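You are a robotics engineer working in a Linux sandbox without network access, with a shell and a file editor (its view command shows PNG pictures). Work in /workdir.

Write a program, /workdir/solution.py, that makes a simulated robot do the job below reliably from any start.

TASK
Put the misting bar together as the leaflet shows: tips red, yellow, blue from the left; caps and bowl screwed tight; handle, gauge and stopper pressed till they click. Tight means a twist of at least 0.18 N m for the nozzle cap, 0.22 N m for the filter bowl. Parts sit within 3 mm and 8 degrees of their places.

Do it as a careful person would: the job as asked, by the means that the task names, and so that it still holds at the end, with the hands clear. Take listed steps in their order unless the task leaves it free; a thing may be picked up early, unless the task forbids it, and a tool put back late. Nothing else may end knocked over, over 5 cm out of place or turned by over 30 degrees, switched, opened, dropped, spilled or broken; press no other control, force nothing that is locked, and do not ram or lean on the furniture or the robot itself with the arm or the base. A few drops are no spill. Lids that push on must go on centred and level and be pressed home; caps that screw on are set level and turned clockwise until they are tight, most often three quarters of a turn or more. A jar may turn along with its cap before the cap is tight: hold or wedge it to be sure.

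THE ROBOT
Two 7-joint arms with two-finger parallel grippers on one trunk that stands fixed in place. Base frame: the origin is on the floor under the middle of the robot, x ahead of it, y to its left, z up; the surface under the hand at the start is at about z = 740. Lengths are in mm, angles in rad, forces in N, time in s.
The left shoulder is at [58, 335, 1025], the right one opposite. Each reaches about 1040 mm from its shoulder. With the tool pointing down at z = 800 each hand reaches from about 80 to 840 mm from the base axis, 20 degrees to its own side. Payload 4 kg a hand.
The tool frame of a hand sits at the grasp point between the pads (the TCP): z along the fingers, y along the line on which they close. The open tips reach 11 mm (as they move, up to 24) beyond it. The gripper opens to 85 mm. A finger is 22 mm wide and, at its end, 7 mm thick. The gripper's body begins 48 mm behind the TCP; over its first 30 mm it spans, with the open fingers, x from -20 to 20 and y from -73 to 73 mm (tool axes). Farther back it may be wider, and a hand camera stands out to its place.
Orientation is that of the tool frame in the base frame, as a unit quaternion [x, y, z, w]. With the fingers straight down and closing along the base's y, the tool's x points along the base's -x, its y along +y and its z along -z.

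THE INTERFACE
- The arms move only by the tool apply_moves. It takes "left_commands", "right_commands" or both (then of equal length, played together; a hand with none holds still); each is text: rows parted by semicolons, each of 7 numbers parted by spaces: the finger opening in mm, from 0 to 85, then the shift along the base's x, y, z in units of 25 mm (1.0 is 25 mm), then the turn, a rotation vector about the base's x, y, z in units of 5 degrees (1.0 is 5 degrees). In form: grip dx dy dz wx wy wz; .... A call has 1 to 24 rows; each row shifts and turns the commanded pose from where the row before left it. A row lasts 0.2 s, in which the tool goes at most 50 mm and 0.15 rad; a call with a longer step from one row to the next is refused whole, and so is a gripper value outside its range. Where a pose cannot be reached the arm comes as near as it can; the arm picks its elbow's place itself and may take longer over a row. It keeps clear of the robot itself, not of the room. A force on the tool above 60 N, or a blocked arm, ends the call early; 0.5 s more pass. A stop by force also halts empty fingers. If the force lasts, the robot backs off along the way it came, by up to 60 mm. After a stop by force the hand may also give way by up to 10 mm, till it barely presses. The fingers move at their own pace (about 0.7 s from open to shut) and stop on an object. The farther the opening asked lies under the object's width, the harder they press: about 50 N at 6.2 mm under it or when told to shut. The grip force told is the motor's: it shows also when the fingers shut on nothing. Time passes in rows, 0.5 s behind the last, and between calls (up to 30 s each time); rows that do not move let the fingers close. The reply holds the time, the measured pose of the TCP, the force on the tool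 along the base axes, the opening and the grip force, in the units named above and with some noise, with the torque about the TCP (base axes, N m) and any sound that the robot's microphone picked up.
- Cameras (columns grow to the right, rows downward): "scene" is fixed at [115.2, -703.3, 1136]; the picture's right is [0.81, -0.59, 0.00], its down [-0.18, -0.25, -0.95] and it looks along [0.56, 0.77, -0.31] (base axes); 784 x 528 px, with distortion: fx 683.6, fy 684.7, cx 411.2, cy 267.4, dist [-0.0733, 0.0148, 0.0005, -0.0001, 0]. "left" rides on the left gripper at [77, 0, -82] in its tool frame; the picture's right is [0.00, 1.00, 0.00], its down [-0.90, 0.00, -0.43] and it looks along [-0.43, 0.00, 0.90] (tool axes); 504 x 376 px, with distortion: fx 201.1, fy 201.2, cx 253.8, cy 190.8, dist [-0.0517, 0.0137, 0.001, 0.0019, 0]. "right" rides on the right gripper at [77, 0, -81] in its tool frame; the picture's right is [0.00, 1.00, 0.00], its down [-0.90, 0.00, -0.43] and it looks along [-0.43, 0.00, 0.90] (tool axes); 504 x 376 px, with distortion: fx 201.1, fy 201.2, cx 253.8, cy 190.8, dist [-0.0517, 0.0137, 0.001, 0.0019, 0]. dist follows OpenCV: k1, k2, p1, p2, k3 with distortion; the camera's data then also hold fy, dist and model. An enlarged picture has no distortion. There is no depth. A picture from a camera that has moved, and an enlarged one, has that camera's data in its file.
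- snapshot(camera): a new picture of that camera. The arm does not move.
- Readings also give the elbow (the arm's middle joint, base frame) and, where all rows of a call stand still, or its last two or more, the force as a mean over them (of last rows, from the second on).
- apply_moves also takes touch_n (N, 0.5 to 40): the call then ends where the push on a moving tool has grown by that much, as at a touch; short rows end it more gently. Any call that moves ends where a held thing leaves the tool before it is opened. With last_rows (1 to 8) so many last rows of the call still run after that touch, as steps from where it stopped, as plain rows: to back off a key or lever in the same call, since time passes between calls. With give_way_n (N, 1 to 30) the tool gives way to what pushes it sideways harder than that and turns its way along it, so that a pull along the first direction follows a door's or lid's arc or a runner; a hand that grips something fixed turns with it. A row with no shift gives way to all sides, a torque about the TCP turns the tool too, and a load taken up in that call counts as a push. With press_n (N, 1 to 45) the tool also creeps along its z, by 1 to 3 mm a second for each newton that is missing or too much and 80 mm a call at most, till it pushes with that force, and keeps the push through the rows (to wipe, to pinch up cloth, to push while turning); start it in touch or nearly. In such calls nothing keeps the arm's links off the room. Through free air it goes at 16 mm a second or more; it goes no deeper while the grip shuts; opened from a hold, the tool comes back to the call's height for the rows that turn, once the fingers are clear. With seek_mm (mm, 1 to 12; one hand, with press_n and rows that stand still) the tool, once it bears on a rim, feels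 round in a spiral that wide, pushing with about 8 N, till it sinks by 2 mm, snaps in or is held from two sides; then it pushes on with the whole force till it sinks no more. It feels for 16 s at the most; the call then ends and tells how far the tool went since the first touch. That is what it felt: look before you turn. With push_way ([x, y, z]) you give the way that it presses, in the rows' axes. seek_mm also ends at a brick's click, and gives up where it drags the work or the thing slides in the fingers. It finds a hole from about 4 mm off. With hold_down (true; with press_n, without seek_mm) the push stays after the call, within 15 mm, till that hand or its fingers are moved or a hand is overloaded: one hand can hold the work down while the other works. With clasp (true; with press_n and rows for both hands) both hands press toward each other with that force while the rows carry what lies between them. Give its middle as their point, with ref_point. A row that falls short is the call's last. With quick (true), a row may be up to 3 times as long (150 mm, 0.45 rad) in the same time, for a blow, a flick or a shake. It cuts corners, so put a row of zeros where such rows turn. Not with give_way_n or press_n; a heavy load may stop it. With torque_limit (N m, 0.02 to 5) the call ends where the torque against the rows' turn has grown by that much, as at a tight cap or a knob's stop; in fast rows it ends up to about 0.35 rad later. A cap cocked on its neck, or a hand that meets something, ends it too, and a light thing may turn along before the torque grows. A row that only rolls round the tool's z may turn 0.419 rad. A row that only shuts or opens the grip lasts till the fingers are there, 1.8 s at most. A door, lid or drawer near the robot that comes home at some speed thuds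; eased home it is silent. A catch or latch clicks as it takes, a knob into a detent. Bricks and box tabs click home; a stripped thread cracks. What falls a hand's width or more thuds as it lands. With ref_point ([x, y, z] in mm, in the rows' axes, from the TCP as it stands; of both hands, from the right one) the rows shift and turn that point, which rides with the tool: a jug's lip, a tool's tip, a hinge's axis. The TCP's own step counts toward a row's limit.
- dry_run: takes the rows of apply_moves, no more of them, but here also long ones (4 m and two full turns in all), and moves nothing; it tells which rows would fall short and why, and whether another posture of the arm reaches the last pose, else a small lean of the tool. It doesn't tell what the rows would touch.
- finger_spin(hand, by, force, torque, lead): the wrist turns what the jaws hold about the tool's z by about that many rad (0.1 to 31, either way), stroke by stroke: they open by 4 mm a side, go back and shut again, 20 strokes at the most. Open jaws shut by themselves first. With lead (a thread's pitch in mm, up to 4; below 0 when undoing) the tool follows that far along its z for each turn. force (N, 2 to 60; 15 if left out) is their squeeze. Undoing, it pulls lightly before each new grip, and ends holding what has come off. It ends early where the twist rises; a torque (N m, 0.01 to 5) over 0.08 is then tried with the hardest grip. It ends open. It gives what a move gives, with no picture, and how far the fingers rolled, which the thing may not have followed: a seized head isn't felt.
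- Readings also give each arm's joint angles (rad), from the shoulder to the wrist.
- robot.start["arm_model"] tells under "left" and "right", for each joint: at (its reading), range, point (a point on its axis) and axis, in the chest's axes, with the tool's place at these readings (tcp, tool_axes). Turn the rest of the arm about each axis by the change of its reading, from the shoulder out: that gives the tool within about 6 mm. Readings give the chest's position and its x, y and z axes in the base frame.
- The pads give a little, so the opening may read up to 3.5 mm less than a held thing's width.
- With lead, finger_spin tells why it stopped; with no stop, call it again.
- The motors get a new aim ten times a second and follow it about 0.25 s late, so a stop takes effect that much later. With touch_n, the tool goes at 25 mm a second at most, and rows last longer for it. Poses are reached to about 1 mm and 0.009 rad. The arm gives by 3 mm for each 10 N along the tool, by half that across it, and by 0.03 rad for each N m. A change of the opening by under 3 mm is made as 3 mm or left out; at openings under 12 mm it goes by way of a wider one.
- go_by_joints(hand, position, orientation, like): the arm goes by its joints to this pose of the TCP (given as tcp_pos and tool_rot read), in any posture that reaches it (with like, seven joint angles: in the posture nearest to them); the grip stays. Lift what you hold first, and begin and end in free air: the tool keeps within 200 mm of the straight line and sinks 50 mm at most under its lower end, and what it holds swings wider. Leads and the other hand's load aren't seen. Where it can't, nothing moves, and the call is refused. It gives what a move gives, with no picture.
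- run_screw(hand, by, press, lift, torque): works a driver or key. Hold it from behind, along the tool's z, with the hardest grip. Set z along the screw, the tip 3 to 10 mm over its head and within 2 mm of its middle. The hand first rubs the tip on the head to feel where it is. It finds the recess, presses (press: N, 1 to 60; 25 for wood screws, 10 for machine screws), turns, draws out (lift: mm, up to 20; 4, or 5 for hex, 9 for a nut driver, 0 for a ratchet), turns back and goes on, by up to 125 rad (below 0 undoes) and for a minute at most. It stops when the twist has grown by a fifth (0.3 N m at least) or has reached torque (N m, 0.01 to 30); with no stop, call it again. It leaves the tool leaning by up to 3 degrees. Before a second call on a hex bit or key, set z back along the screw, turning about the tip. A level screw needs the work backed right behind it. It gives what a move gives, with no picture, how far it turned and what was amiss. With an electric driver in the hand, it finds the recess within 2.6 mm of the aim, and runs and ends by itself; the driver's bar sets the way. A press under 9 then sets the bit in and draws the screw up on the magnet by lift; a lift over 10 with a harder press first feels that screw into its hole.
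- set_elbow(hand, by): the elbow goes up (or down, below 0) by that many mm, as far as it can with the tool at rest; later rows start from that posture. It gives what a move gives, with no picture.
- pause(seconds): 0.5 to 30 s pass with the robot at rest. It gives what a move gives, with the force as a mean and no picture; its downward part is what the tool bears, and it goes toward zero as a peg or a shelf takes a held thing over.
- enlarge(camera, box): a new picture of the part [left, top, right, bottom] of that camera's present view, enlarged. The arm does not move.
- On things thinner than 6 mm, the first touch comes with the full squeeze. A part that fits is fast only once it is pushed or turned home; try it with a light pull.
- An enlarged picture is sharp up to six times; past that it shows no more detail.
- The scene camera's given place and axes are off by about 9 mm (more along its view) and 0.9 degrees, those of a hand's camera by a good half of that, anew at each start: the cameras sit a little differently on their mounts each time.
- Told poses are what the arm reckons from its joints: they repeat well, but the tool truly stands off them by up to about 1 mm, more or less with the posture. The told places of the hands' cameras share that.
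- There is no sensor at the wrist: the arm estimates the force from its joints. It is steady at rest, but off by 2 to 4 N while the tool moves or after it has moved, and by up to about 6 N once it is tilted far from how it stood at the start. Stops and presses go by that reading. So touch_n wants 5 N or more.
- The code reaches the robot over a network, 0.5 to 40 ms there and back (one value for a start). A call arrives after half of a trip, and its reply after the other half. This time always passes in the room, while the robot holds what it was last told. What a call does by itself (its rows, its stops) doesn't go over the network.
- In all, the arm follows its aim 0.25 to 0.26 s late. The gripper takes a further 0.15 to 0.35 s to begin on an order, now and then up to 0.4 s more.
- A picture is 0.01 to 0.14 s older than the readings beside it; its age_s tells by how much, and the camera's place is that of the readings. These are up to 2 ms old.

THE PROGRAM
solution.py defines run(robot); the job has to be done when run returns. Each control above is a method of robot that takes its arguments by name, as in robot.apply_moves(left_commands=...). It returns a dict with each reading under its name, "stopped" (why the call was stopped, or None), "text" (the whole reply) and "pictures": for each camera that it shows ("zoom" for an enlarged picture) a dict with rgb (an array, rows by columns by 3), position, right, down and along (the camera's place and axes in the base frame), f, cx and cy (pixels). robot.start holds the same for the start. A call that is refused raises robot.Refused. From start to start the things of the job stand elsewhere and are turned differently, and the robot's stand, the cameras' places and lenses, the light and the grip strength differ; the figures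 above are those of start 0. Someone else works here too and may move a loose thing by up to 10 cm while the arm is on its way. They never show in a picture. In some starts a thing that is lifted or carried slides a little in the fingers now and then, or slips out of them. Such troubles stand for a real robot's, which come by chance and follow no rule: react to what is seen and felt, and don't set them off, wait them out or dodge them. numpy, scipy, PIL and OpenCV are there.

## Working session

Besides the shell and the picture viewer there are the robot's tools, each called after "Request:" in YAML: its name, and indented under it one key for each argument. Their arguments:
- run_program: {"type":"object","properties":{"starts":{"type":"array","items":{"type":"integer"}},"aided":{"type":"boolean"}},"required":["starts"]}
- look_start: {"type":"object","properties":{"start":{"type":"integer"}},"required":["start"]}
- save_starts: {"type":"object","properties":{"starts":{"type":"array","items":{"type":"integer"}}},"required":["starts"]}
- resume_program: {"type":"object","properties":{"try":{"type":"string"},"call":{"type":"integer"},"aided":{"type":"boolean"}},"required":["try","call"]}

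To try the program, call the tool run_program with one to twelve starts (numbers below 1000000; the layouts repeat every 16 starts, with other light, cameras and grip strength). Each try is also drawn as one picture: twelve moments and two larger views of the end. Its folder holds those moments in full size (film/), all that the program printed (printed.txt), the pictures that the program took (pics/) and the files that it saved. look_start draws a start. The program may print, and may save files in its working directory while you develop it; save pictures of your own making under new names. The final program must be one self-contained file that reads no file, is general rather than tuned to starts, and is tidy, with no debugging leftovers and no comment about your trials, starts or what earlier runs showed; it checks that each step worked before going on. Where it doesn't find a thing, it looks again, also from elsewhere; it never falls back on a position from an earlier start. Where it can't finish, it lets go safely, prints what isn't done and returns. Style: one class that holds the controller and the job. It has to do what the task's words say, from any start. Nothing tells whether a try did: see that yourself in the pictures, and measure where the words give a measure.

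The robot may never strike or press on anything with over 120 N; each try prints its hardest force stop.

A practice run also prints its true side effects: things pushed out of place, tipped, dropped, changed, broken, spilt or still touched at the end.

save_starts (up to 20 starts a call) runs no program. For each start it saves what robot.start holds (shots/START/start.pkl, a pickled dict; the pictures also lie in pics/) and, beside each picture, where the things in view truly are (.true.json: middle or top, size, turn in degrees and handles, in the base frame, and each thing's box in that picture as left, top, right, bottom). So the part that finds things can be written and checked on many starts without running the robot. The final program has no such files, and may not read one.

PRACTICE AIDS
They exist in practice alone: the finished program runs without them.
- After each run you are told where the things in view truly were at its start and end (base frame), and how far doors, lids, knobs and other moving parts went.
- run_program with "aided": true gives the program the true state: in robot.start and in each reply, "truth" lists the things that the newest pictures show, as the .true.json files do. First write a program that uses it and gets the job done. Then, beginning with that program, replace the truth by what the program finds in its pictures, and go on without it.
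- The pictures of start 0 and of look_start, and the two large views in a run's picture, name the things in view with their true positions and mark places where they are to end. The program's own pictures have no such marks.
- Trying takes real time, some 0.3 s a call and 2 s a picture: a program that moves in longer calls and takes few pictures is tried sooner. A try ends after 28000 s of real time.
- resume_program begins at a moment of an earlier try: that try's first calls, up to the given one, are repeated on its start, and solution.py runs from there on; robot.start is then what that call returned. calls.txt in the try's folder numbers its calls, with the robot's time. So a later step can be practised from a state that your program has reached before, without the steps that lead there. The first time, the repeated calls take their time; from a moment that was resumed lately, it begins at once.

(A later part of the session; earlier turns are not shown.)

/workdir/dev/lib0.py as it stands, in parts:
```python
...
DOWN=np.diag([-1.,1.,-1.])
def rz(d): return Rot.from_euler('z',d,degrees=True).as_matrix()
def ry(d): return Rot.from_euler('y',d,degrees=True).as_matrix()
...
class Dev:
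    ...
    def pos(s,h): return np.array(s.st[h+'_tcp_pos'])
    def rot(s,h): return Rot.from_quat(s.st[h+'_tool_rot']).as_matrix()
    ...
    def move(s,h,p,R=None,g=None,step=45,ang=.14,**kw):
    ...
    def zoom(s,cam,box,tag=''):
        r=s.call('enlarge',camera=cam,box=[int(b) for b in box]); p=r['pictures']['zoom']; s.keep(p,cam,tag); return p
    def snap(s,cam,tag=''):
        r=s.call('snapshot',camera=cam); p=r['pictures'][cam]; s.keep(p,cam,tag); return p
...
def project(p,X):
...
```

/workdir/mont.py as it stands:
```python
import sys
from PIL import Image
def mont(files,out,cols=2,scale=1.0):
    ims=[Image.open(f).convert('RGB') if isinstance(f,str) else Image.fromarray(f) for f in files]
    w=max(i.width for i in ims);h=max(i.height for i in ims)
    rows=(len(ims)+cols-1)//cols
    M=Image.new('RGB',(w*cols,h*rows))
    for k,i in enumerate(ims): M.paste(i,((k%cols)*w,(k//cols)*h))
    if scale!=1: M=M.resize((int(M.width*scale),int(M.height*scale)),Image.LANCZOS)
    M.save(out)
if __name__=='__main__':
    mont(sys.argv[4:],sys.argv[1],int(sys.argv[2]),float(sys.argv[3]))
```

```bash
cd /workdir; cat > t3.py <<'EOF'
import pickle,numpy as np,cv2,sys
sys.path.insert(0,'dev')
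from lib0 import *
from mont import mont
ims=[]
for s in (0,16,1,2,3,13,29,45):
    st=pickle.load(open(f'shots/{s}/start.pkl','rb'))
    for c in ('left','right'):
        p=st['pictures'][c]; R=Rot.from_quat(st[c+'_tool_rot']).as_matrix()
        print(s,c,np.round(R.T@(p['position']-st[c+'_tcp_pos']),1),np.round(R.T@p['right'],4),np.round(R.T@p['along'],4), np.round(st['arm_model'][c]['tcp'],1)+st['chest position']-np.array(st[c+'_tcp_pos']))
        ims.append(p['rgb'])
mont(ims[:12],'v/a.png',3)
print(st['arm_model']['right'])
EOF
python3 t3.py
```

```text
0 left [ 78.    0.4 -81. ] [-6.e-04  1.e+00  1.e-04] [-4.308e-01 -3.000e-04  9.025e-01] [-0.1  0.2  0.1]
0 right [ 77.3   0.7 -82.6] [-6.e-04  1.e+00 -1.e-03] [-4.305e-01  6.000e-04  9.025e-01] [-0.1  0.1  0.1]
16 left [ 77.8   0.4 -80.9] [-0.0024  1.      0.    ] [-0.43   -0.001   0.9028] [0.  0.1 0.1]
16 right [ 77.8   0.7 -82.8] [-1.2e-03  1.0e+00 -1.0e-04] [-4.296e-01 -4.000e-04  9.031e-01] [-0.1 -0.1  0. ]
1 left [ 77.9   0.3 -80.6] [ 6.e-04  1.e+00 -2.e-04] [-4.307e-01  5.000e-04  9.025e-01] [ 0.1 -0.2 -0.1]
1 right [ 77.7   1.1 -82.6] [1.1e-03 1.0e+00 3.0e-04] [-4.303e-01  3.000e-04  9.027e-01] [-0.1 -0.1 -0.1]
2 left [ 78.2   0.7 -80.6] [-2.e-04  1.e+00  2.e-04] [-4.321e-01 -3.000e-04  9.018e-01] [ 5.68434189e-14  2.00000000e-01 -2.00000000e-01]
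2 right [ 79.1   0.8 -81.9] [-0.e+00  1.e+00 -2.e-04] [-4.313e-01  2.000e-04  9.022e-01] [ 0.   0.  -0.2]
3 left [ 77.6   0.3 -80.7] [-1.e-04  1.e+00  3.e-04] [-4.306e-01 -4.000e-04  9.025e-01] [0. 0. 0.]
3 right [ 77.3   1.2 -82.7] [0.0011 1.     0.0011] [-4.310e-01 -6.000e-04  9.024e-01] [-0.1  0.1 -0.1]
13 left [ 77.4   0.3 -80.8] [-1.8e-03  1.0e+00  7.0e-04] [-0.4303 -0.0014  0.9027] [ 0.00000000e+00  0.00000000e+00 -2.27373675e-13]
13 right [ 77.3   0.9 -82.4] [-2.5e-03  1.0e+00  3.0e-04] [-0.4313 -0.0014  0.9023] [ 0.1  0.1 -0.3]
29 left [ 77.7   0.2 -80.9] [-5.e-04  1.e+00  7.e-04] [-4.308e-01 -9.000e-04  9.025e-01] [-5.68434189e-14 -5.00000000e-01  2.00000000e-01]
29 right [ 77.4   0.6 -83.1] [ 1.6e-03  1.0e+00 -1.0e-04] [-4.315e-01  8.000e-04  9.021e-01] [-0.2 -0.5  0.2]
45 left [ 77.5   0.2 -80.6] [ 3.e-04  1.e+00 -3.e-04] [-4.295e-01  3.000e-04  9.032e-01] [-0.1  0.1 -0.2]
45 right [ 77.2   1.  -82.8] [-1.e-03  1.e+00 -7.e-04] [-4.304e-01  2.000e-04  9.026e-01] [-0.3  0.1 -0.1]
{'at': [-0.12601, 0.49707, -0.72379, 1.33657, 0.32481, 1.42611, 2.55865], 'range': [[-3.05433, 3.05433], [-2.19911, 2.19911], [-3.05433, 3.05433], [0.03491, 2.53073], [-3.05433, 3.05433], [-2.04204, 2.04204], [-3.05433, 3.05433]], 'point': [[60.0, -330.0, -128.4], [59.3, -335.3, 0.0], [158.0, -354.3, 184.9], [254.5, -361.7, 371.9], [423.6, -243.0, 343.9], [511.1, -185.1, 328.7], [511.0, -184.9, 161.3]], 'axis': [[0.0, 0.0, 1.0], [0.1257, 0.9921, 0.0], [-0.4731, 0.0599, -0.879], [-0.4833, 0.8166, 0.3158], [-0.8263, -0.5446, 0.1436], [-0.5503, 0.835, 0.0], [-0.0004, -0.0003, 1.0]], 'slides': [False, False, False, False, False, False, False], 'tcp': [511.1, -184.9, 19.2], 'tool_axes': [[-1.0, 0.0003, -0.0004], [0.0003, 1.0, 0.0003], [0.0004, 0.0003, -1.0]]}
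```

View /workdir/v/a.png

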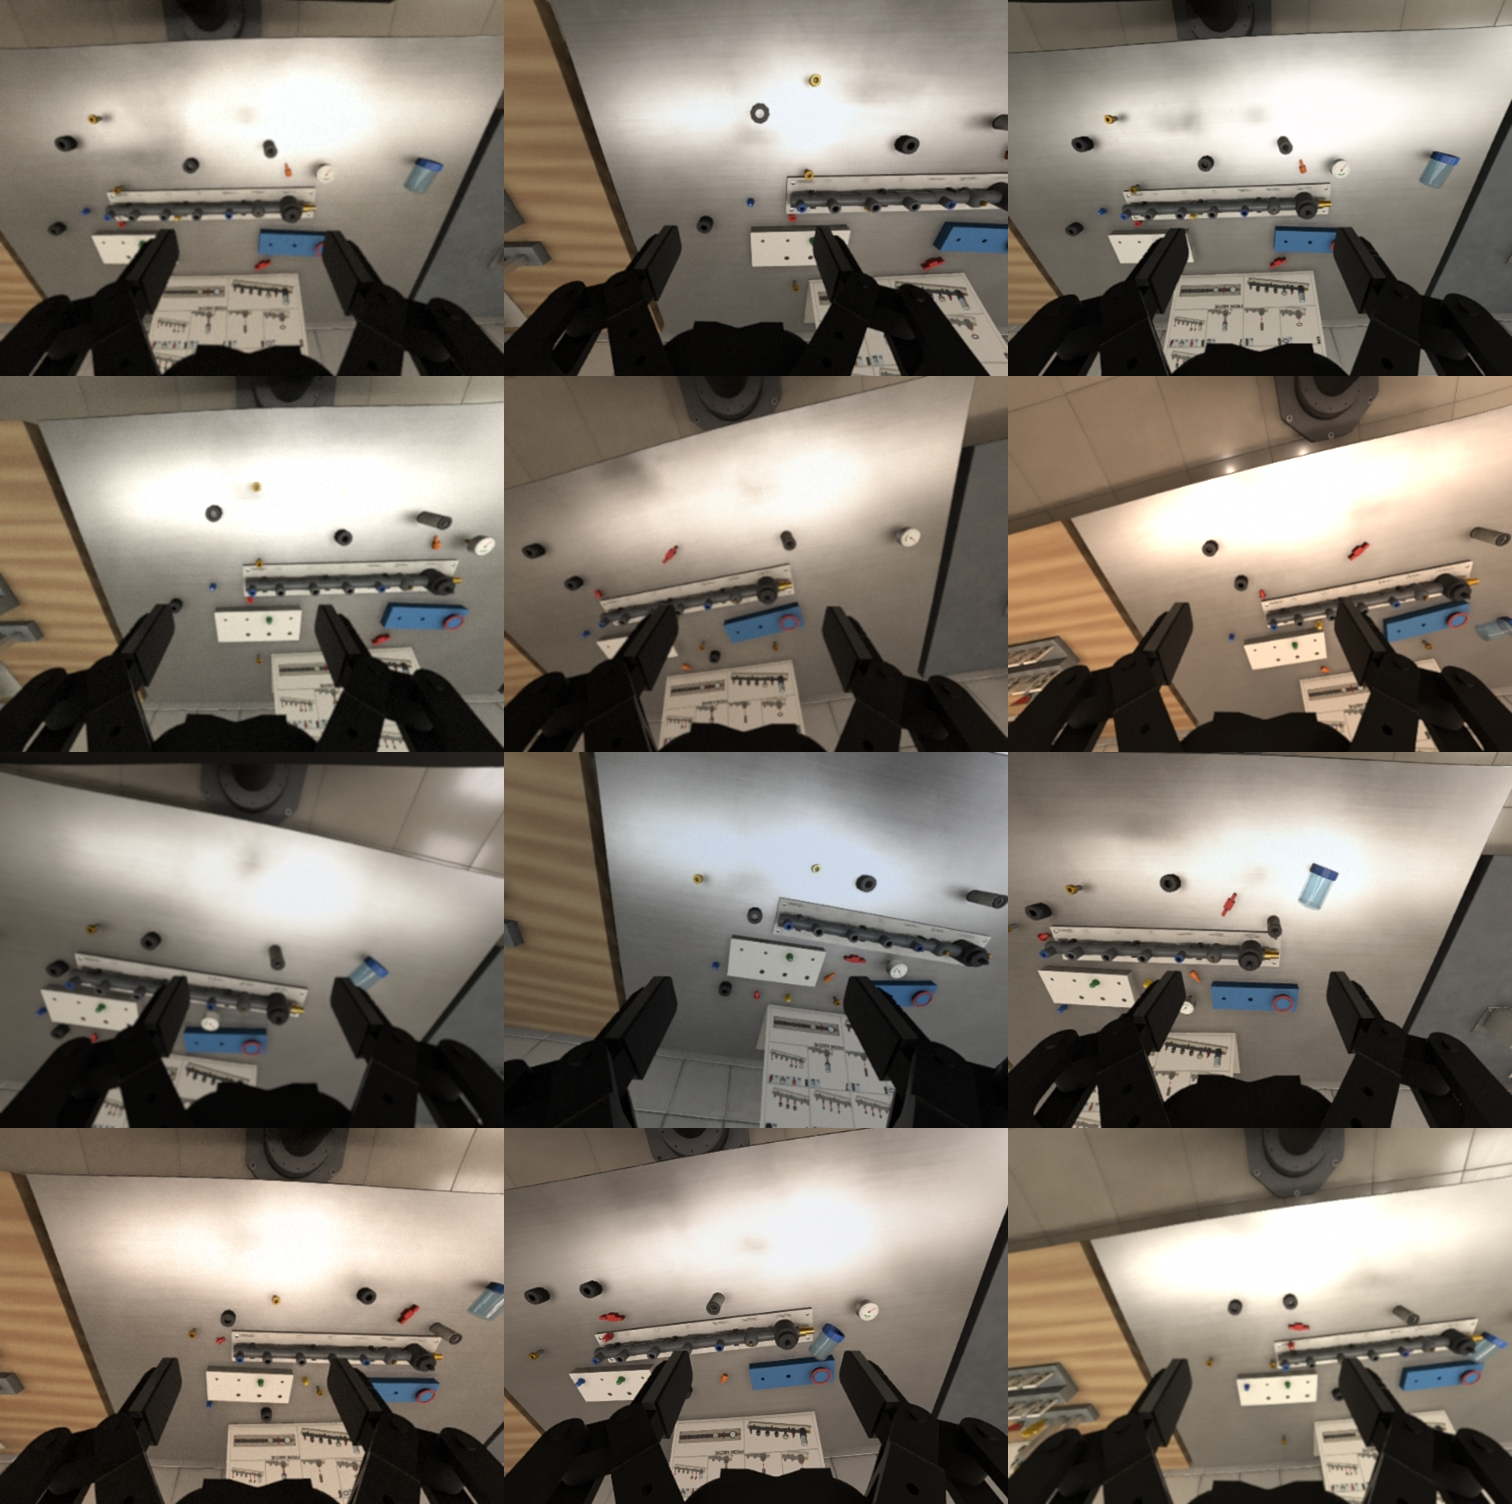

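```bash
cd /workdir; cat >> dev/lib0.py <<'EOF'
CAM_T=np.array([77.5,0.5,-81.5]); CAM_R=np.array([[0,1,0],[-.9025,0,-.4306],[-.4306,0,.9025]]).T
def nomcam(d,h):
    R=d.rot(h); C=R@CAM_R
    return dict(position=d.pos(h)+R@CAM_T,right=C[:,0],down=C[:,1],along=C[:,2],f=201.1,cx=253.8,cy=190.8,dist=[-0.0517,0.0137,0.001,0.0019,0])
def zoomat(d,h,X,size,tag=''):
    c=nomcam(d,h); uv=project(c,np.array(X,float))[0]; z=(np.array(X)-c['position'])@c['along']
    hh=max(63,size*201/z); w=hh*504/376
    l=np.clip(uv[0]-w/2,0,504-w); t=np.clip(uv[1]-hh/2,0,376-hh)
    return d.zoom(h,[l,t,l+w,t+hh],tag)
def lookat(d,h,X,R,dist,off=0,**kw):
    v=CAM_R@np.array([0,np.sin(np.radians(off)),np.cos(np.radians(off))])
    return d.move(h,np.array(X)-R@(CAM_T+v*dist),R,**kw)
EOF
cat > dev/e2.py <<'EOF'
def run(robot):
    d=Dev(robot)
    G=np.array([586,133,797.]);D=np.array([597,-150,797.])
    d.move('left',[420,420,1050],DOWN)
    for yaw,tilt,dist in [(0,0,170),(90,0,170),(45,0,260),(-45,0,170),(-90,0,170),(0,-30,170),(0,25,170),(0,0,330)]:
        lookat(d,'right',D,rz(yaw)@ry(tilt)@DOWN,dist)
        zoomat(d,'right',D,50,'drain')
        zoomat(d,'right',D+[-2,47,0],50,'n3')
        d.snap('right','wide')
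    for X,tag in [([543,-130,754],'strainer'),([645,-151,752],'red'),([611,-242,752],'blue'),([434,-225,752],'cap'),([383,-138,754],'strainer'),([615,6,764],'yellow')]:
        for yaw,tilt,dist,off in [(0,0,200,-20),(30,-30,200,10)]:
            lookat(d,'right',X,rz(yaw)@ry(tilt)@DOWN,dist,off)
            if d.pos('right')[2]<830: print('LOW')
            zoomat(d,'right',X,60,tag)
    d.move('right',[420,-420,1050],DOWN)
    for yaw,tilt,dist in [(0,0,170),(-90,0,170),(-45,0,260),(45,0,170),(90,0,170),(0,-30,170),(0,25,170),(0,0,330)]:
        lookat(d,'left',G,rz(yaw)@ry(tilt)@DOWN,dist)
        zoomat(d,'left',G,50,'gauge port')
        zoomat(d,'left',G+[2,-60,0],50,'n1')
        zoomat(d,'left',G+[-2,60,0],60,'valve')
        d.snap('left','wide')
    for X,tag,sz in [([580,255,800],'filter',100),([706,384,776],'ring',80),([441,227,769],'cart',90),([499,581,764],'bowl',120),([786,223,749],'handle',80),([493,350,761],'gauge',80),([495,272,747],'stopper',60)]:
        for yaw,tilt,dist,off in [(0,0,230,-20),(-30,-30,230,10)]:
            lookat(d,'left',X,rz(yaw)@ry(tilt)@DOWN,dist,off)
            zoomat(d,'left',X,sz,tag)
    for box in ([240,230,370,317],[300,260,430,347],[370,290,500,377],[400,320,530,407],[260,400,390,487],[180,255,310,342],[130,215,260,302],[340,230,470,317]):
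        d.zoom('scene',box)
EOF
cat dev/lib0.py dev/e2.py > solution.py; python3 - <<'EOF'
import sys; sys.path.insert(0,'/workdir/dev')
from lib0 import *
for yaw,tilt,dist,off in [(0,0,200,-20),(30,-30,200,10),(0,0,170,0),(0,-30,170,0),(0,25,170,0),(-30,-30,230,10)]:
    R=rz(yaw)@ry(tilt)@DOWN;v=CAM_R@np.array([0,np.sin(np.radians(off)),np.cos(np.radians(off))]); print(-R@(CAM_T+v*dist),-R@(v*dist))
EOF
```

```text
[ 58.30830737  -0.5        117.5692928 ] [-19.19169263   0.         199.0692928 ]
[-63.94668107 -37.4969838   51.08308263] [-157.61221628  -90.99745549   82.91415304]
[ 4.298 -0.5   71.925] [-73.202   0.    153.425]
[-32.24032281  -0.5         64.43787717] [-140.10729161    0.           96.26894758]
[34.29212934 -0.5        63.36977429] [ -1.50333582   0.         169.98677422]
[-88.08851351  50.28057672  63.52020558] [-181.25404872  104.64707382   95.35127599]
```

```bash
cd /workdir; sed -i 's/(30,-30,200,10)/(30,-30,290,10)/; s/(-30,-30,230,10)/(-30,-30,310,10)/' dev/e2.py; cat dev/lib0.py dev/e2.py > solution.py
```

```text
(no output)
```

Request:
run_program:
  starts: [0]
  aided: true

```text
start 0: the program ran to its end; ended at 120 s after 134 calls; force stops 0; side effects: none; picture: runs/005_start0/film.png
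truly, at the start (base frame, mm): nozzle strainer middle [543.0, -130.0, 754.0], turned -3.0 degrees; nozzle strainer middle [856.0, -126.0, 754.0], turned 141.0 degrees; nozzle strainer middle [383.0, -138.0, 754.0], turned -40.0 degrees; red spray tip middle [645.0, -151.0, 752.0], turned -160.0 degrees; yellow spray tip middle [615.0, 6.0, 764.0], turned -42.0 degrees; blue spray tip middle [611.0, -242.0, 752.0], turned -110.0 degrees; sealing ring middle [706.0, 384.0, 776.0], turned -93.0 degrees; filter cartridge middle [441.0, 227.0, 769.0], turned 106.0 degrees; nozzle cap middle [434.0, -225.0, 752.0], turned 179.0 degrees; nozzle cap middle [667.0, -343.0, 752.0], turned -79.0 degrees; nozzle cap middle [485.0, 52.0, 752.0], turned -56.0 degrees; filter bowl middle [499.0, 581.0, 764.0], turned 80.0 degrees; valve handle middle [786.0, 223.0, 749.0], turned -148.0 degrees; pressure gauge middle [493.0, 350.0, 761.0], turned -75.0 degrees; drain stopper middle [495.0, 272.0, 747.0], turned -161.0 degrees; green spray tip middle [699.0, -103.0, 770.0], turned -88.0 degrees
truly, at the end (base frame, mm): nozzle strainer middle [543.0, -130.0, 754.0], turned -3.0 degrees; nozzle strainer middle [856.0, -126.0, 754.0], turned 141.0 degrees; nozzle strainer middle [383.0, -138.0, 754.0], turned -40.0 degrees; red spray tip middle [645.0, -151.0, 752.0], turned -160.0 degrees; yellow spray tip middle [615.0, 6.0, 764.0], turned -42.0 degrees; blue spray tip middle [611.0, -242.0, 752.0], turned -110.0 degrees; sealing ring middle [706.0, 384.0, 776.0], turned -93.0 degrees; filter cartridge middle [441.0, 227.0, 769.0], turned 106.0 degrees; nozzle cap middle [434.0, -225.0, 752.0], turned 179.0 degrees; nozzle cap middle [667.0, -343.0, 752.0], turned -79.0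 degrees; nozzle cap middle [485.0, 52.0, 752.0], turned -56.0 degrees; filter bowl middle [499.0, 581.0, 764.0], turned 80.0 degrees; valve handle middle [786.0, 223.0, 749.0], turned -148.0 degrees; pressure gauge middle [493.0, 350.0, 761.0], turned -75.0 degrees; drain stopper middle [495.0, 272.0, 747.0], turned -161.0 degrees; gauge holder middle [703.0, 316.0, 758.0], turned -93.0 degrees
l 3.8 []
pic 69 left filter (376, 504, 3) f 1143.2 real 0.6
move left [761.4 383.5 923.4] err [-4.8  0.3 -1.6] [-0.11 -0.11 -0.34] F [0.7, -0.1, 0.1] stopped None t 89.3 real 6.4 []
pic 70 left ring (376, 504, 3) f 996.0 real 0.9
move left [554.9 470.7 872.7] err [-0.7  0.7  0.4] [-0.12 -0.46  0.  ] F [-0.6, -0.8, -0.3] stopped None t 91.9 real 4.3 []
pic 71 left ring (376, 504, 3) f 1194.1 real 0.6
move left [496.4 226.5 916.4] err [ 0.2 -0.2 -0.5] [0.46 0.34 0.23] F [0.3, 0.1, 0.9] stopped None t 93.8 real 3.2 []
pic 72 left cart (376, 504, 3) f 885.4 real 0.5
move left [289.9 313.7 865.7] err [ 58.1 -23.9  14.3] [2.12 8.42 7.67] F [-0.3, 0.7, -0.4] stopped None t 96.4 real 4.5 []
pic 73 left cart (376, 504, 3) f 1088.2 real 0.9
move left [554.4 580.5 911.4] err [-0.4 -0.6 -1.3] [-0.11 -0.11 -0.23] F [-0.3, -0.3, 0.7] stopped None t 98.9 real 4.4 []
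pic 74 left bowl (376, 504, 3) f 653.6 real 0.7
move left [347.9 667.7 860.7] err [ 96.4 -41.2  24.3] [ 3.73 13.84 13.74] F [0.1, -0.6, -0.2] stopped None t 101.6 real 4.3 []
pic 75 left bowl (376, 504, 3) f 746.4 real 0.9
move left [841.4 222.5 896.4] err [-56.1  55.1  -2.4] [-0.69 -2.63 -1.72] F [1.0, 1.3, 0.9] stopped None t 106.1 real 7.8 []
pic 76 left handle (376, 504, 3) f 1093.6 real 0.5
move left [634.9 309.7 845.7] err [-0.2  0.3 -0.5] [-0.39 -0.38  0.16] F [0.7, 0.5, 0.6] stopped None t 108.9 real 4.8 []
pic 77 left handle (376, 504, 3) f 1194.1 real 0.9
move left [548.4 349.5 908.4] err [ 0.3 -0.6 -1.1] [-0.11  0.46 -0.11] F [-0.6, -0.5, 1.4] stopped None t 111.5 real 4.6 []
pic 78 left gauge (376, 504, 3) f 980.7 real 0.6
move left [341.9 436.7 857.7] err [-0.3 -0.1  0.1] [-0.12 -0.46  0.  ] F [0.1, 0.4, -0.7] stopped None t 113.5 real 3.2 []
pic 79 left gauge (376, 504, 3) f 1184.4 real 0.6
move left [550.4 271.5 894.4] err [-0.2 -0.2  0.1] [-0.23  0.69  0.23] F [-0.1, 1.0, 0.3] stopped None t 115.5 real 3.4 []
pic 80 left stopper (376, 504, 3) f 1170.4 real 0.9
move left [343.9 358.7 843.7] err [ 31.2 -12.6   7.1] [1.12 4.15 4.5 ] F [1.0, -0.2, 0.7] stopped None t 117.4 real 3.6 []
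pic 81 left stopper (376, 504, 3) f 1192.5 real 0.6
pic 82 scene  (527, 784, 3) f 4095.9 real 1.2
pic 83 scene  (527, 784, 3) f 4112.5 real 1.3
pic 84 scene  (527, 784, 3) f 4112.5 real 1.3
pic 85 scene  (527, 784, 3) f 4101.5 real 1.3
pic 86 scene  (527, 784, 3) f 4053.2 real 1.2
pic 87 scene  (527, 784, 3) f 4063.1 real 1.3
pic 88 scene  (527, 784, 3) f 4025.6 real 1.3
pic 89 scene  (527, 784, 3) f 4118.1 real 1.3
```

```bash
cd /workdir; R=runs/005_start0; grep move $R/printed.txt | cut -c1-150; python3 mont.py v/a.png 4 1 $R/p0{00,01,03,04,09,10,15,16,18,19,12,13}.png; python3 mont.py v/b.png 4 1 $R/p0{24..35}.png
```

```text
move left [ 420  420 1050] err [-0.3  1.   0.5] [-0.34 -0.11 -0.11] F [1.1, -0.8, 1.0] stopped None t 1.7 real 3.1 []
move right [ 601.3 -150.5  868.9] err [-0.5  0.6 -0.9] [ 0.    0.11 -0.11] F [-0.5, 0.6, 1.3] stopped None t 3.4 real 2.8 []
move right [ 597.5 -145.7  868.9] err [ 1.1 -1.7  0.1] [  0.16  -0.16 -30.51] F [0.4, 1.2, 0.6] stopped None t 6.6 real 5.1 []
move right [ 573.  -174.7  950.2] err [ 0.1 -0.9  1.1] [0.   0.   0.13] F [0.2, 0.4, 0.9] stopped None t 8.0 real 2.1 []
move right [ 599.7 -153.4  868.9] err [ 0.1  0.2 -0.3] [ 0.09  0.21 -0.18] F [-0.1, 0.0, 1.0] stopped None t 11.3 real 5.5 []
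move right [ 596.5 -154.3  868.9] err [ 0.  -0.1  0.1] [-0.24  0.08 -0.32] F [1.3, 1.1, -0.2] stopped None t 13.4 real 3.5 []
move right [ 564.8 -150.5  861.4] err [ 0.4 -0.1  0.4] [-0.12  0.09  0.44] F [-0.5, 1.4, 1.3] stopped None t 16.8 real 5.6 []
move right [ 631.3 -150.5  860.4] err [-0.4 -0.5  0.1] [ 0.12 -0.18 -0.5 ] F [0.6, -0.3, -1.1] stopped None t 21.5 real 7.9 []
move right [ 532.4 -150.5 1013.3] err [ 0.2 -0.1 -0. ] [ 0.   -0.11  0.  ] F [-0.6, 0.9, -1.1] stopped None t 23.9 real 3.9 []
move right [ 601.3 -130.5  871.6] err [ 0.9  0.9 -0.5] [-0.11  0.34  0.11] F [0.1, 1.9, 1.2] stopped None t 25.6 real 2.5 []
move right [ 408.1 -208.4  842.4] err [ 0.4 -0.6  0.8] [ 0.11 -0.09  0.13] F [0.2, 1.3, 0.9] stopped None t 29.9 real 8.2 []
move right [ 703.3 -151.5  869.6] err [-0.5 -0.3 -0.1] [-0.11 -0.11  0.23] F [-1.0, 1.2, 0.5] stopped None t 33.5 real 6.3 []
move right [ 510.1 -229.4  840.4] err [ 0.1 -0.6  0.6] [ 0.24  0.21 -0.18] F [0.4, 1.0, 0.6] stopped None t 36.0 real 4.5 []
move right [ 669.3 -242.5  869.6] err [ 0.4  1.  -0.2] [0.   0.23 0.23] F [-1.2, 0.2, 0.4] stopped None t 38.1 real 4.1 []
move right [ 476.1 -320.4  840.4] err [-0.6  0.   0.1] [-0.34 -0.21 -0.34] F [0.4, -0.1, 1.7] stopped None t 41.0 real 5.1 []
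move right [ 492.3 -225.5  869.6] err [-0.2  0.4 -0.7] [ 0.23  0.   -0.23] F [-0.2, 0.7, 0.1] stopped None t 43.0 real 3.7 []
move right [ 299.1 -303.4  840.4] err [63.1 24.3  8.9] [-2.58  9.35 -9.16] F [-0.2, 1.1, 1.9] stopped None t 45.5 real 4.4 []
move right [ 441.3 -138.5  871.6] err [-0.2  0.   0.5] [ 0.23  0.11 -0.34] F [-1.3, -0.2, 0.6] stopped None t 47.2 real 3.0 []
move right [ 248.1 -216.4  842.4] err [74.4 29.2 11.4] [ -3.    11.03 -11.05] F [1.2, 1.5, 0.9] stopped None t 48.8 real 2.9 []
move right [673.3   5.5 881.6] err [ 0.7 -0.1  1. ] [0.   0.34 0.11] F [0.5, 0.7, 0.5] stopped None t 51.7 real 5.4 []
move right [480.1 -72.4 852.4] err [-1.1 -0.5 -0.7] [ 0.33 -0.03 -0.27] F [1.7, 0.1, 0.0] stopped None t 54.3 real 5.2 []
move right [ 420 -420 1050] err [-0.4  1.1  0.5] [0.34 0.   0.23] F [1.0, 3.0, -0.7] stopped None t 56.8 real 4.6 []
move left [590.3 132.5 868.9] err [0.4 0.4 0.4] [0. 0. 0.] F [1.2, 0.4, 0.9] stopped None t 59.9 real 5.6 []
move left [585.5 128.7 868.9] err [1.3 0.2 0.1] [-0.08  0.08 27.74] F [0.8, -0.1, 1.2] stopped None t 64.1 real 6.9 []
move left [561.3 157.  950.2] err [-0.2 -0.2 -0. ] [ 0.15  0.06 -0.03] F [2.6, -0.2, 0.4] stopped None t 65.9 real 2.6 []
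move left [589.4 135.7 868.9] err [ 0.6 -0.3 -0.5] [ 0.19 -0.17  0.03] F [1.1, -0.5, 0.5] stopped None t 69.4 real 5.4 []
move left [586.5 137.3 868.9] err [-0.4 -0.1 -0.4] [-0.08  0.08 -0.08] F [0.6, 0.7, -0.5] stopped None t 71.8 real 3.4 []
move left [553.8 132.5 861.4] err [0.3 0.6 0.4] [0.  0.2 0. ] F [0.1, -0.2, -0.6] stopped None t 75.3 real 5.8 []
move left [620.3 132.5 860.4] err [ 0.1 -1.1  0.5] [-0.14  0.07 -0.09] F [1.6, 1.4, -0.2] stopped None t 78.3 real 4.5 []
move left [ 521.4  132.5 1013.3] err [-0.   0.8 -0.2] [ 0.11 -0.46  0.23] F [-0.1, 2.2, -0.6] stopped None t 80.8 real 3.6 []
move left [635.4 254.5 947.4] err [ 0.6 -1.3  0.8] [-0.23  0.34 -0.23] F [0.7, -0.1, -0.2] stopped None t 83.5 real 3.9 []
move left [428.9 341.7 896.7] err [-1.7 -0.6  0.2] [-0.37 -0.39  0.05] F [0.4, 0.8, -0.2] stopped None t 85.6 real 3.8 []
move left [761.4 383.5 923.4] err [-4.8  0.3 -1.6] [-0.11 -0.11 -0.34] F [0.7, -0.1, 0.1] stopped None t 89.3 real 6.4 []
move left [554.9 470.7 872.7] err [-0.7  0.7  0.4] [-0.12 -0.46  0.  ] F [-0.6, -0.8, -0.3] stopped None t 91.9 real 4.3 []
move left [496.4 226.5 916.4] err [ 0.2 -0.2 -0.5] [0.46 0.34 0.23] F [0.3, 0.1, 0.9] stopped None t 93.8 real 3.2 []
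move left [289.9 313.7 865.7] err [ 58.1 -23.9  14.3] [2.12 8.42 7.67] F [-0.3, 0.7, -0.4] stopped None t 96.4 real 4.5 []
move left [554.4 580.5 911.4] err [-0.4 -0.6 -1.3] [-0.11 -0.11 -0.23] F [-0.3, -0.3, 0.7] stopped None t 98.9 real 4.4 []
move left [347.9 667.7 860.7] err [ 96.4 -41.2  24.3] [ 3.73 13.84 13.74] F [0.1, -0.6, -0.2] stopped None t 101.6 real 4.3 []
move left [841.4 222.5 896.4] err [-56.1  55.1  -2.4] [-0.69 -2.63 -1.72] F [1.0, 1.3, 0.9] stopped None t 106.1 real 7.8 []
move left [634.9 309.7 845.7] err [-0.2  0.3 -0.5] [-0.39 -0.38  0.16] F [0.7, 0.5, 0.6] stopped None t 108.9 real 4.8 []
move left [548.4 349.5 908.4] err [ 0.3 -0.6 -1.1] [-0.11  0.46 -0.11] F [-0.6, -0.5, 1.4] stopped None t 111.5 real 4.6 []
move left [341.9 436.7 857.7] err [-0.3 -0.1  0.1] [-0.12 -0.46  0.  ] F [0.1, 0.4, -0.7] stopped None t 113.5 real 3.2 []
move left [550.4 271.5 894.4] err [-0.2 -0.2  0.1] [-0.23  0.69  0.23] F [-0.1, 1.0, 0.3] stopped None t 115.5 real 3.4 []
move left [343.9 358.7 843.7] err [ 31.2 -12.6   7.1] [1.12 4.15 4.5 ] F [1.0, -0.2, 0.7] stopped None t 117.4 real 3.6 []
```

View /workdir/v/a.png

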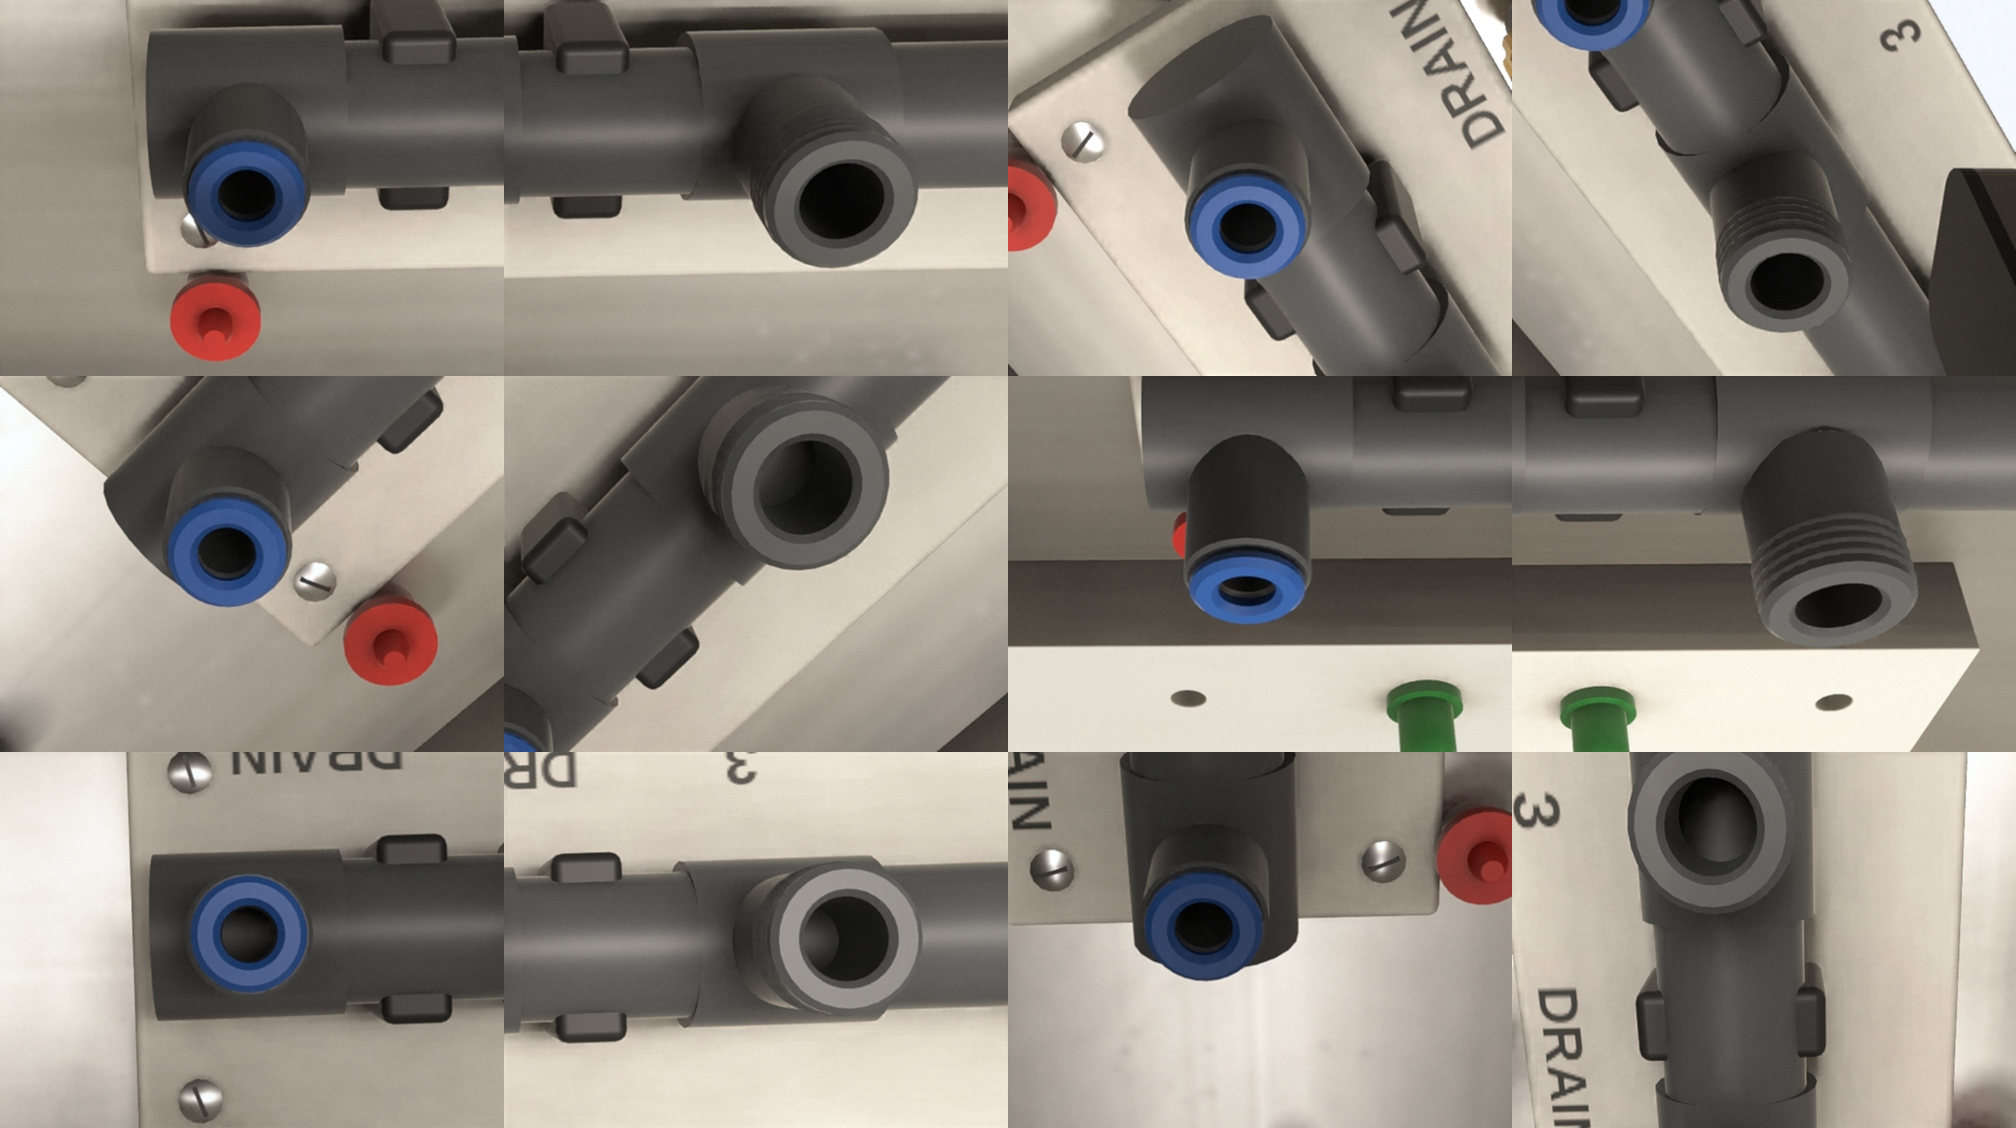

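View /workdir/v/b.png

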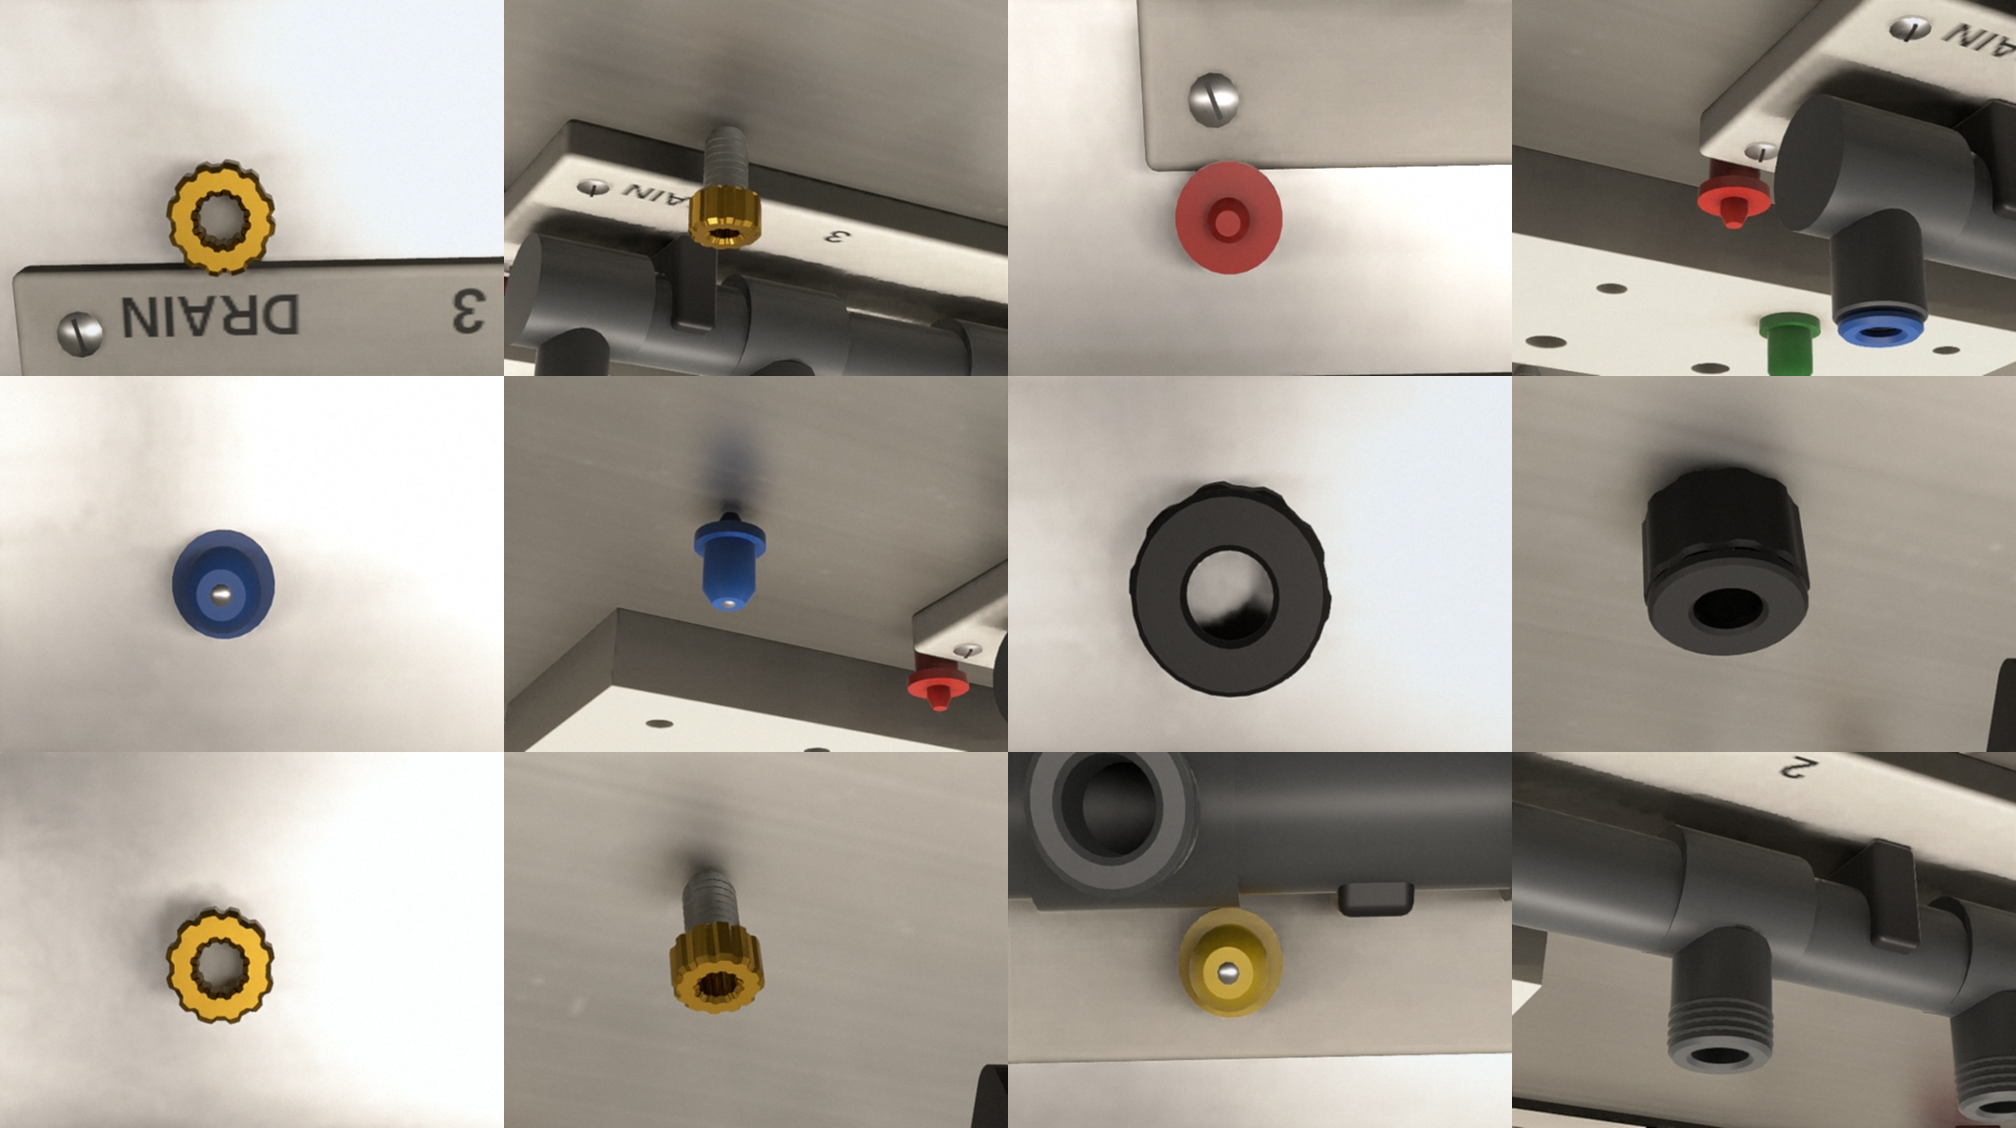

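```bash
cd /workdir; R=runs/005_start0; python3 mont.py v/a.png 4 1 $R/p0{68..81}.png $R/p0{38,58}.png; python3 mont.py v/b.png 2 1 $R/p0{82,83,86,87}.png
```

```text
(no output)
```

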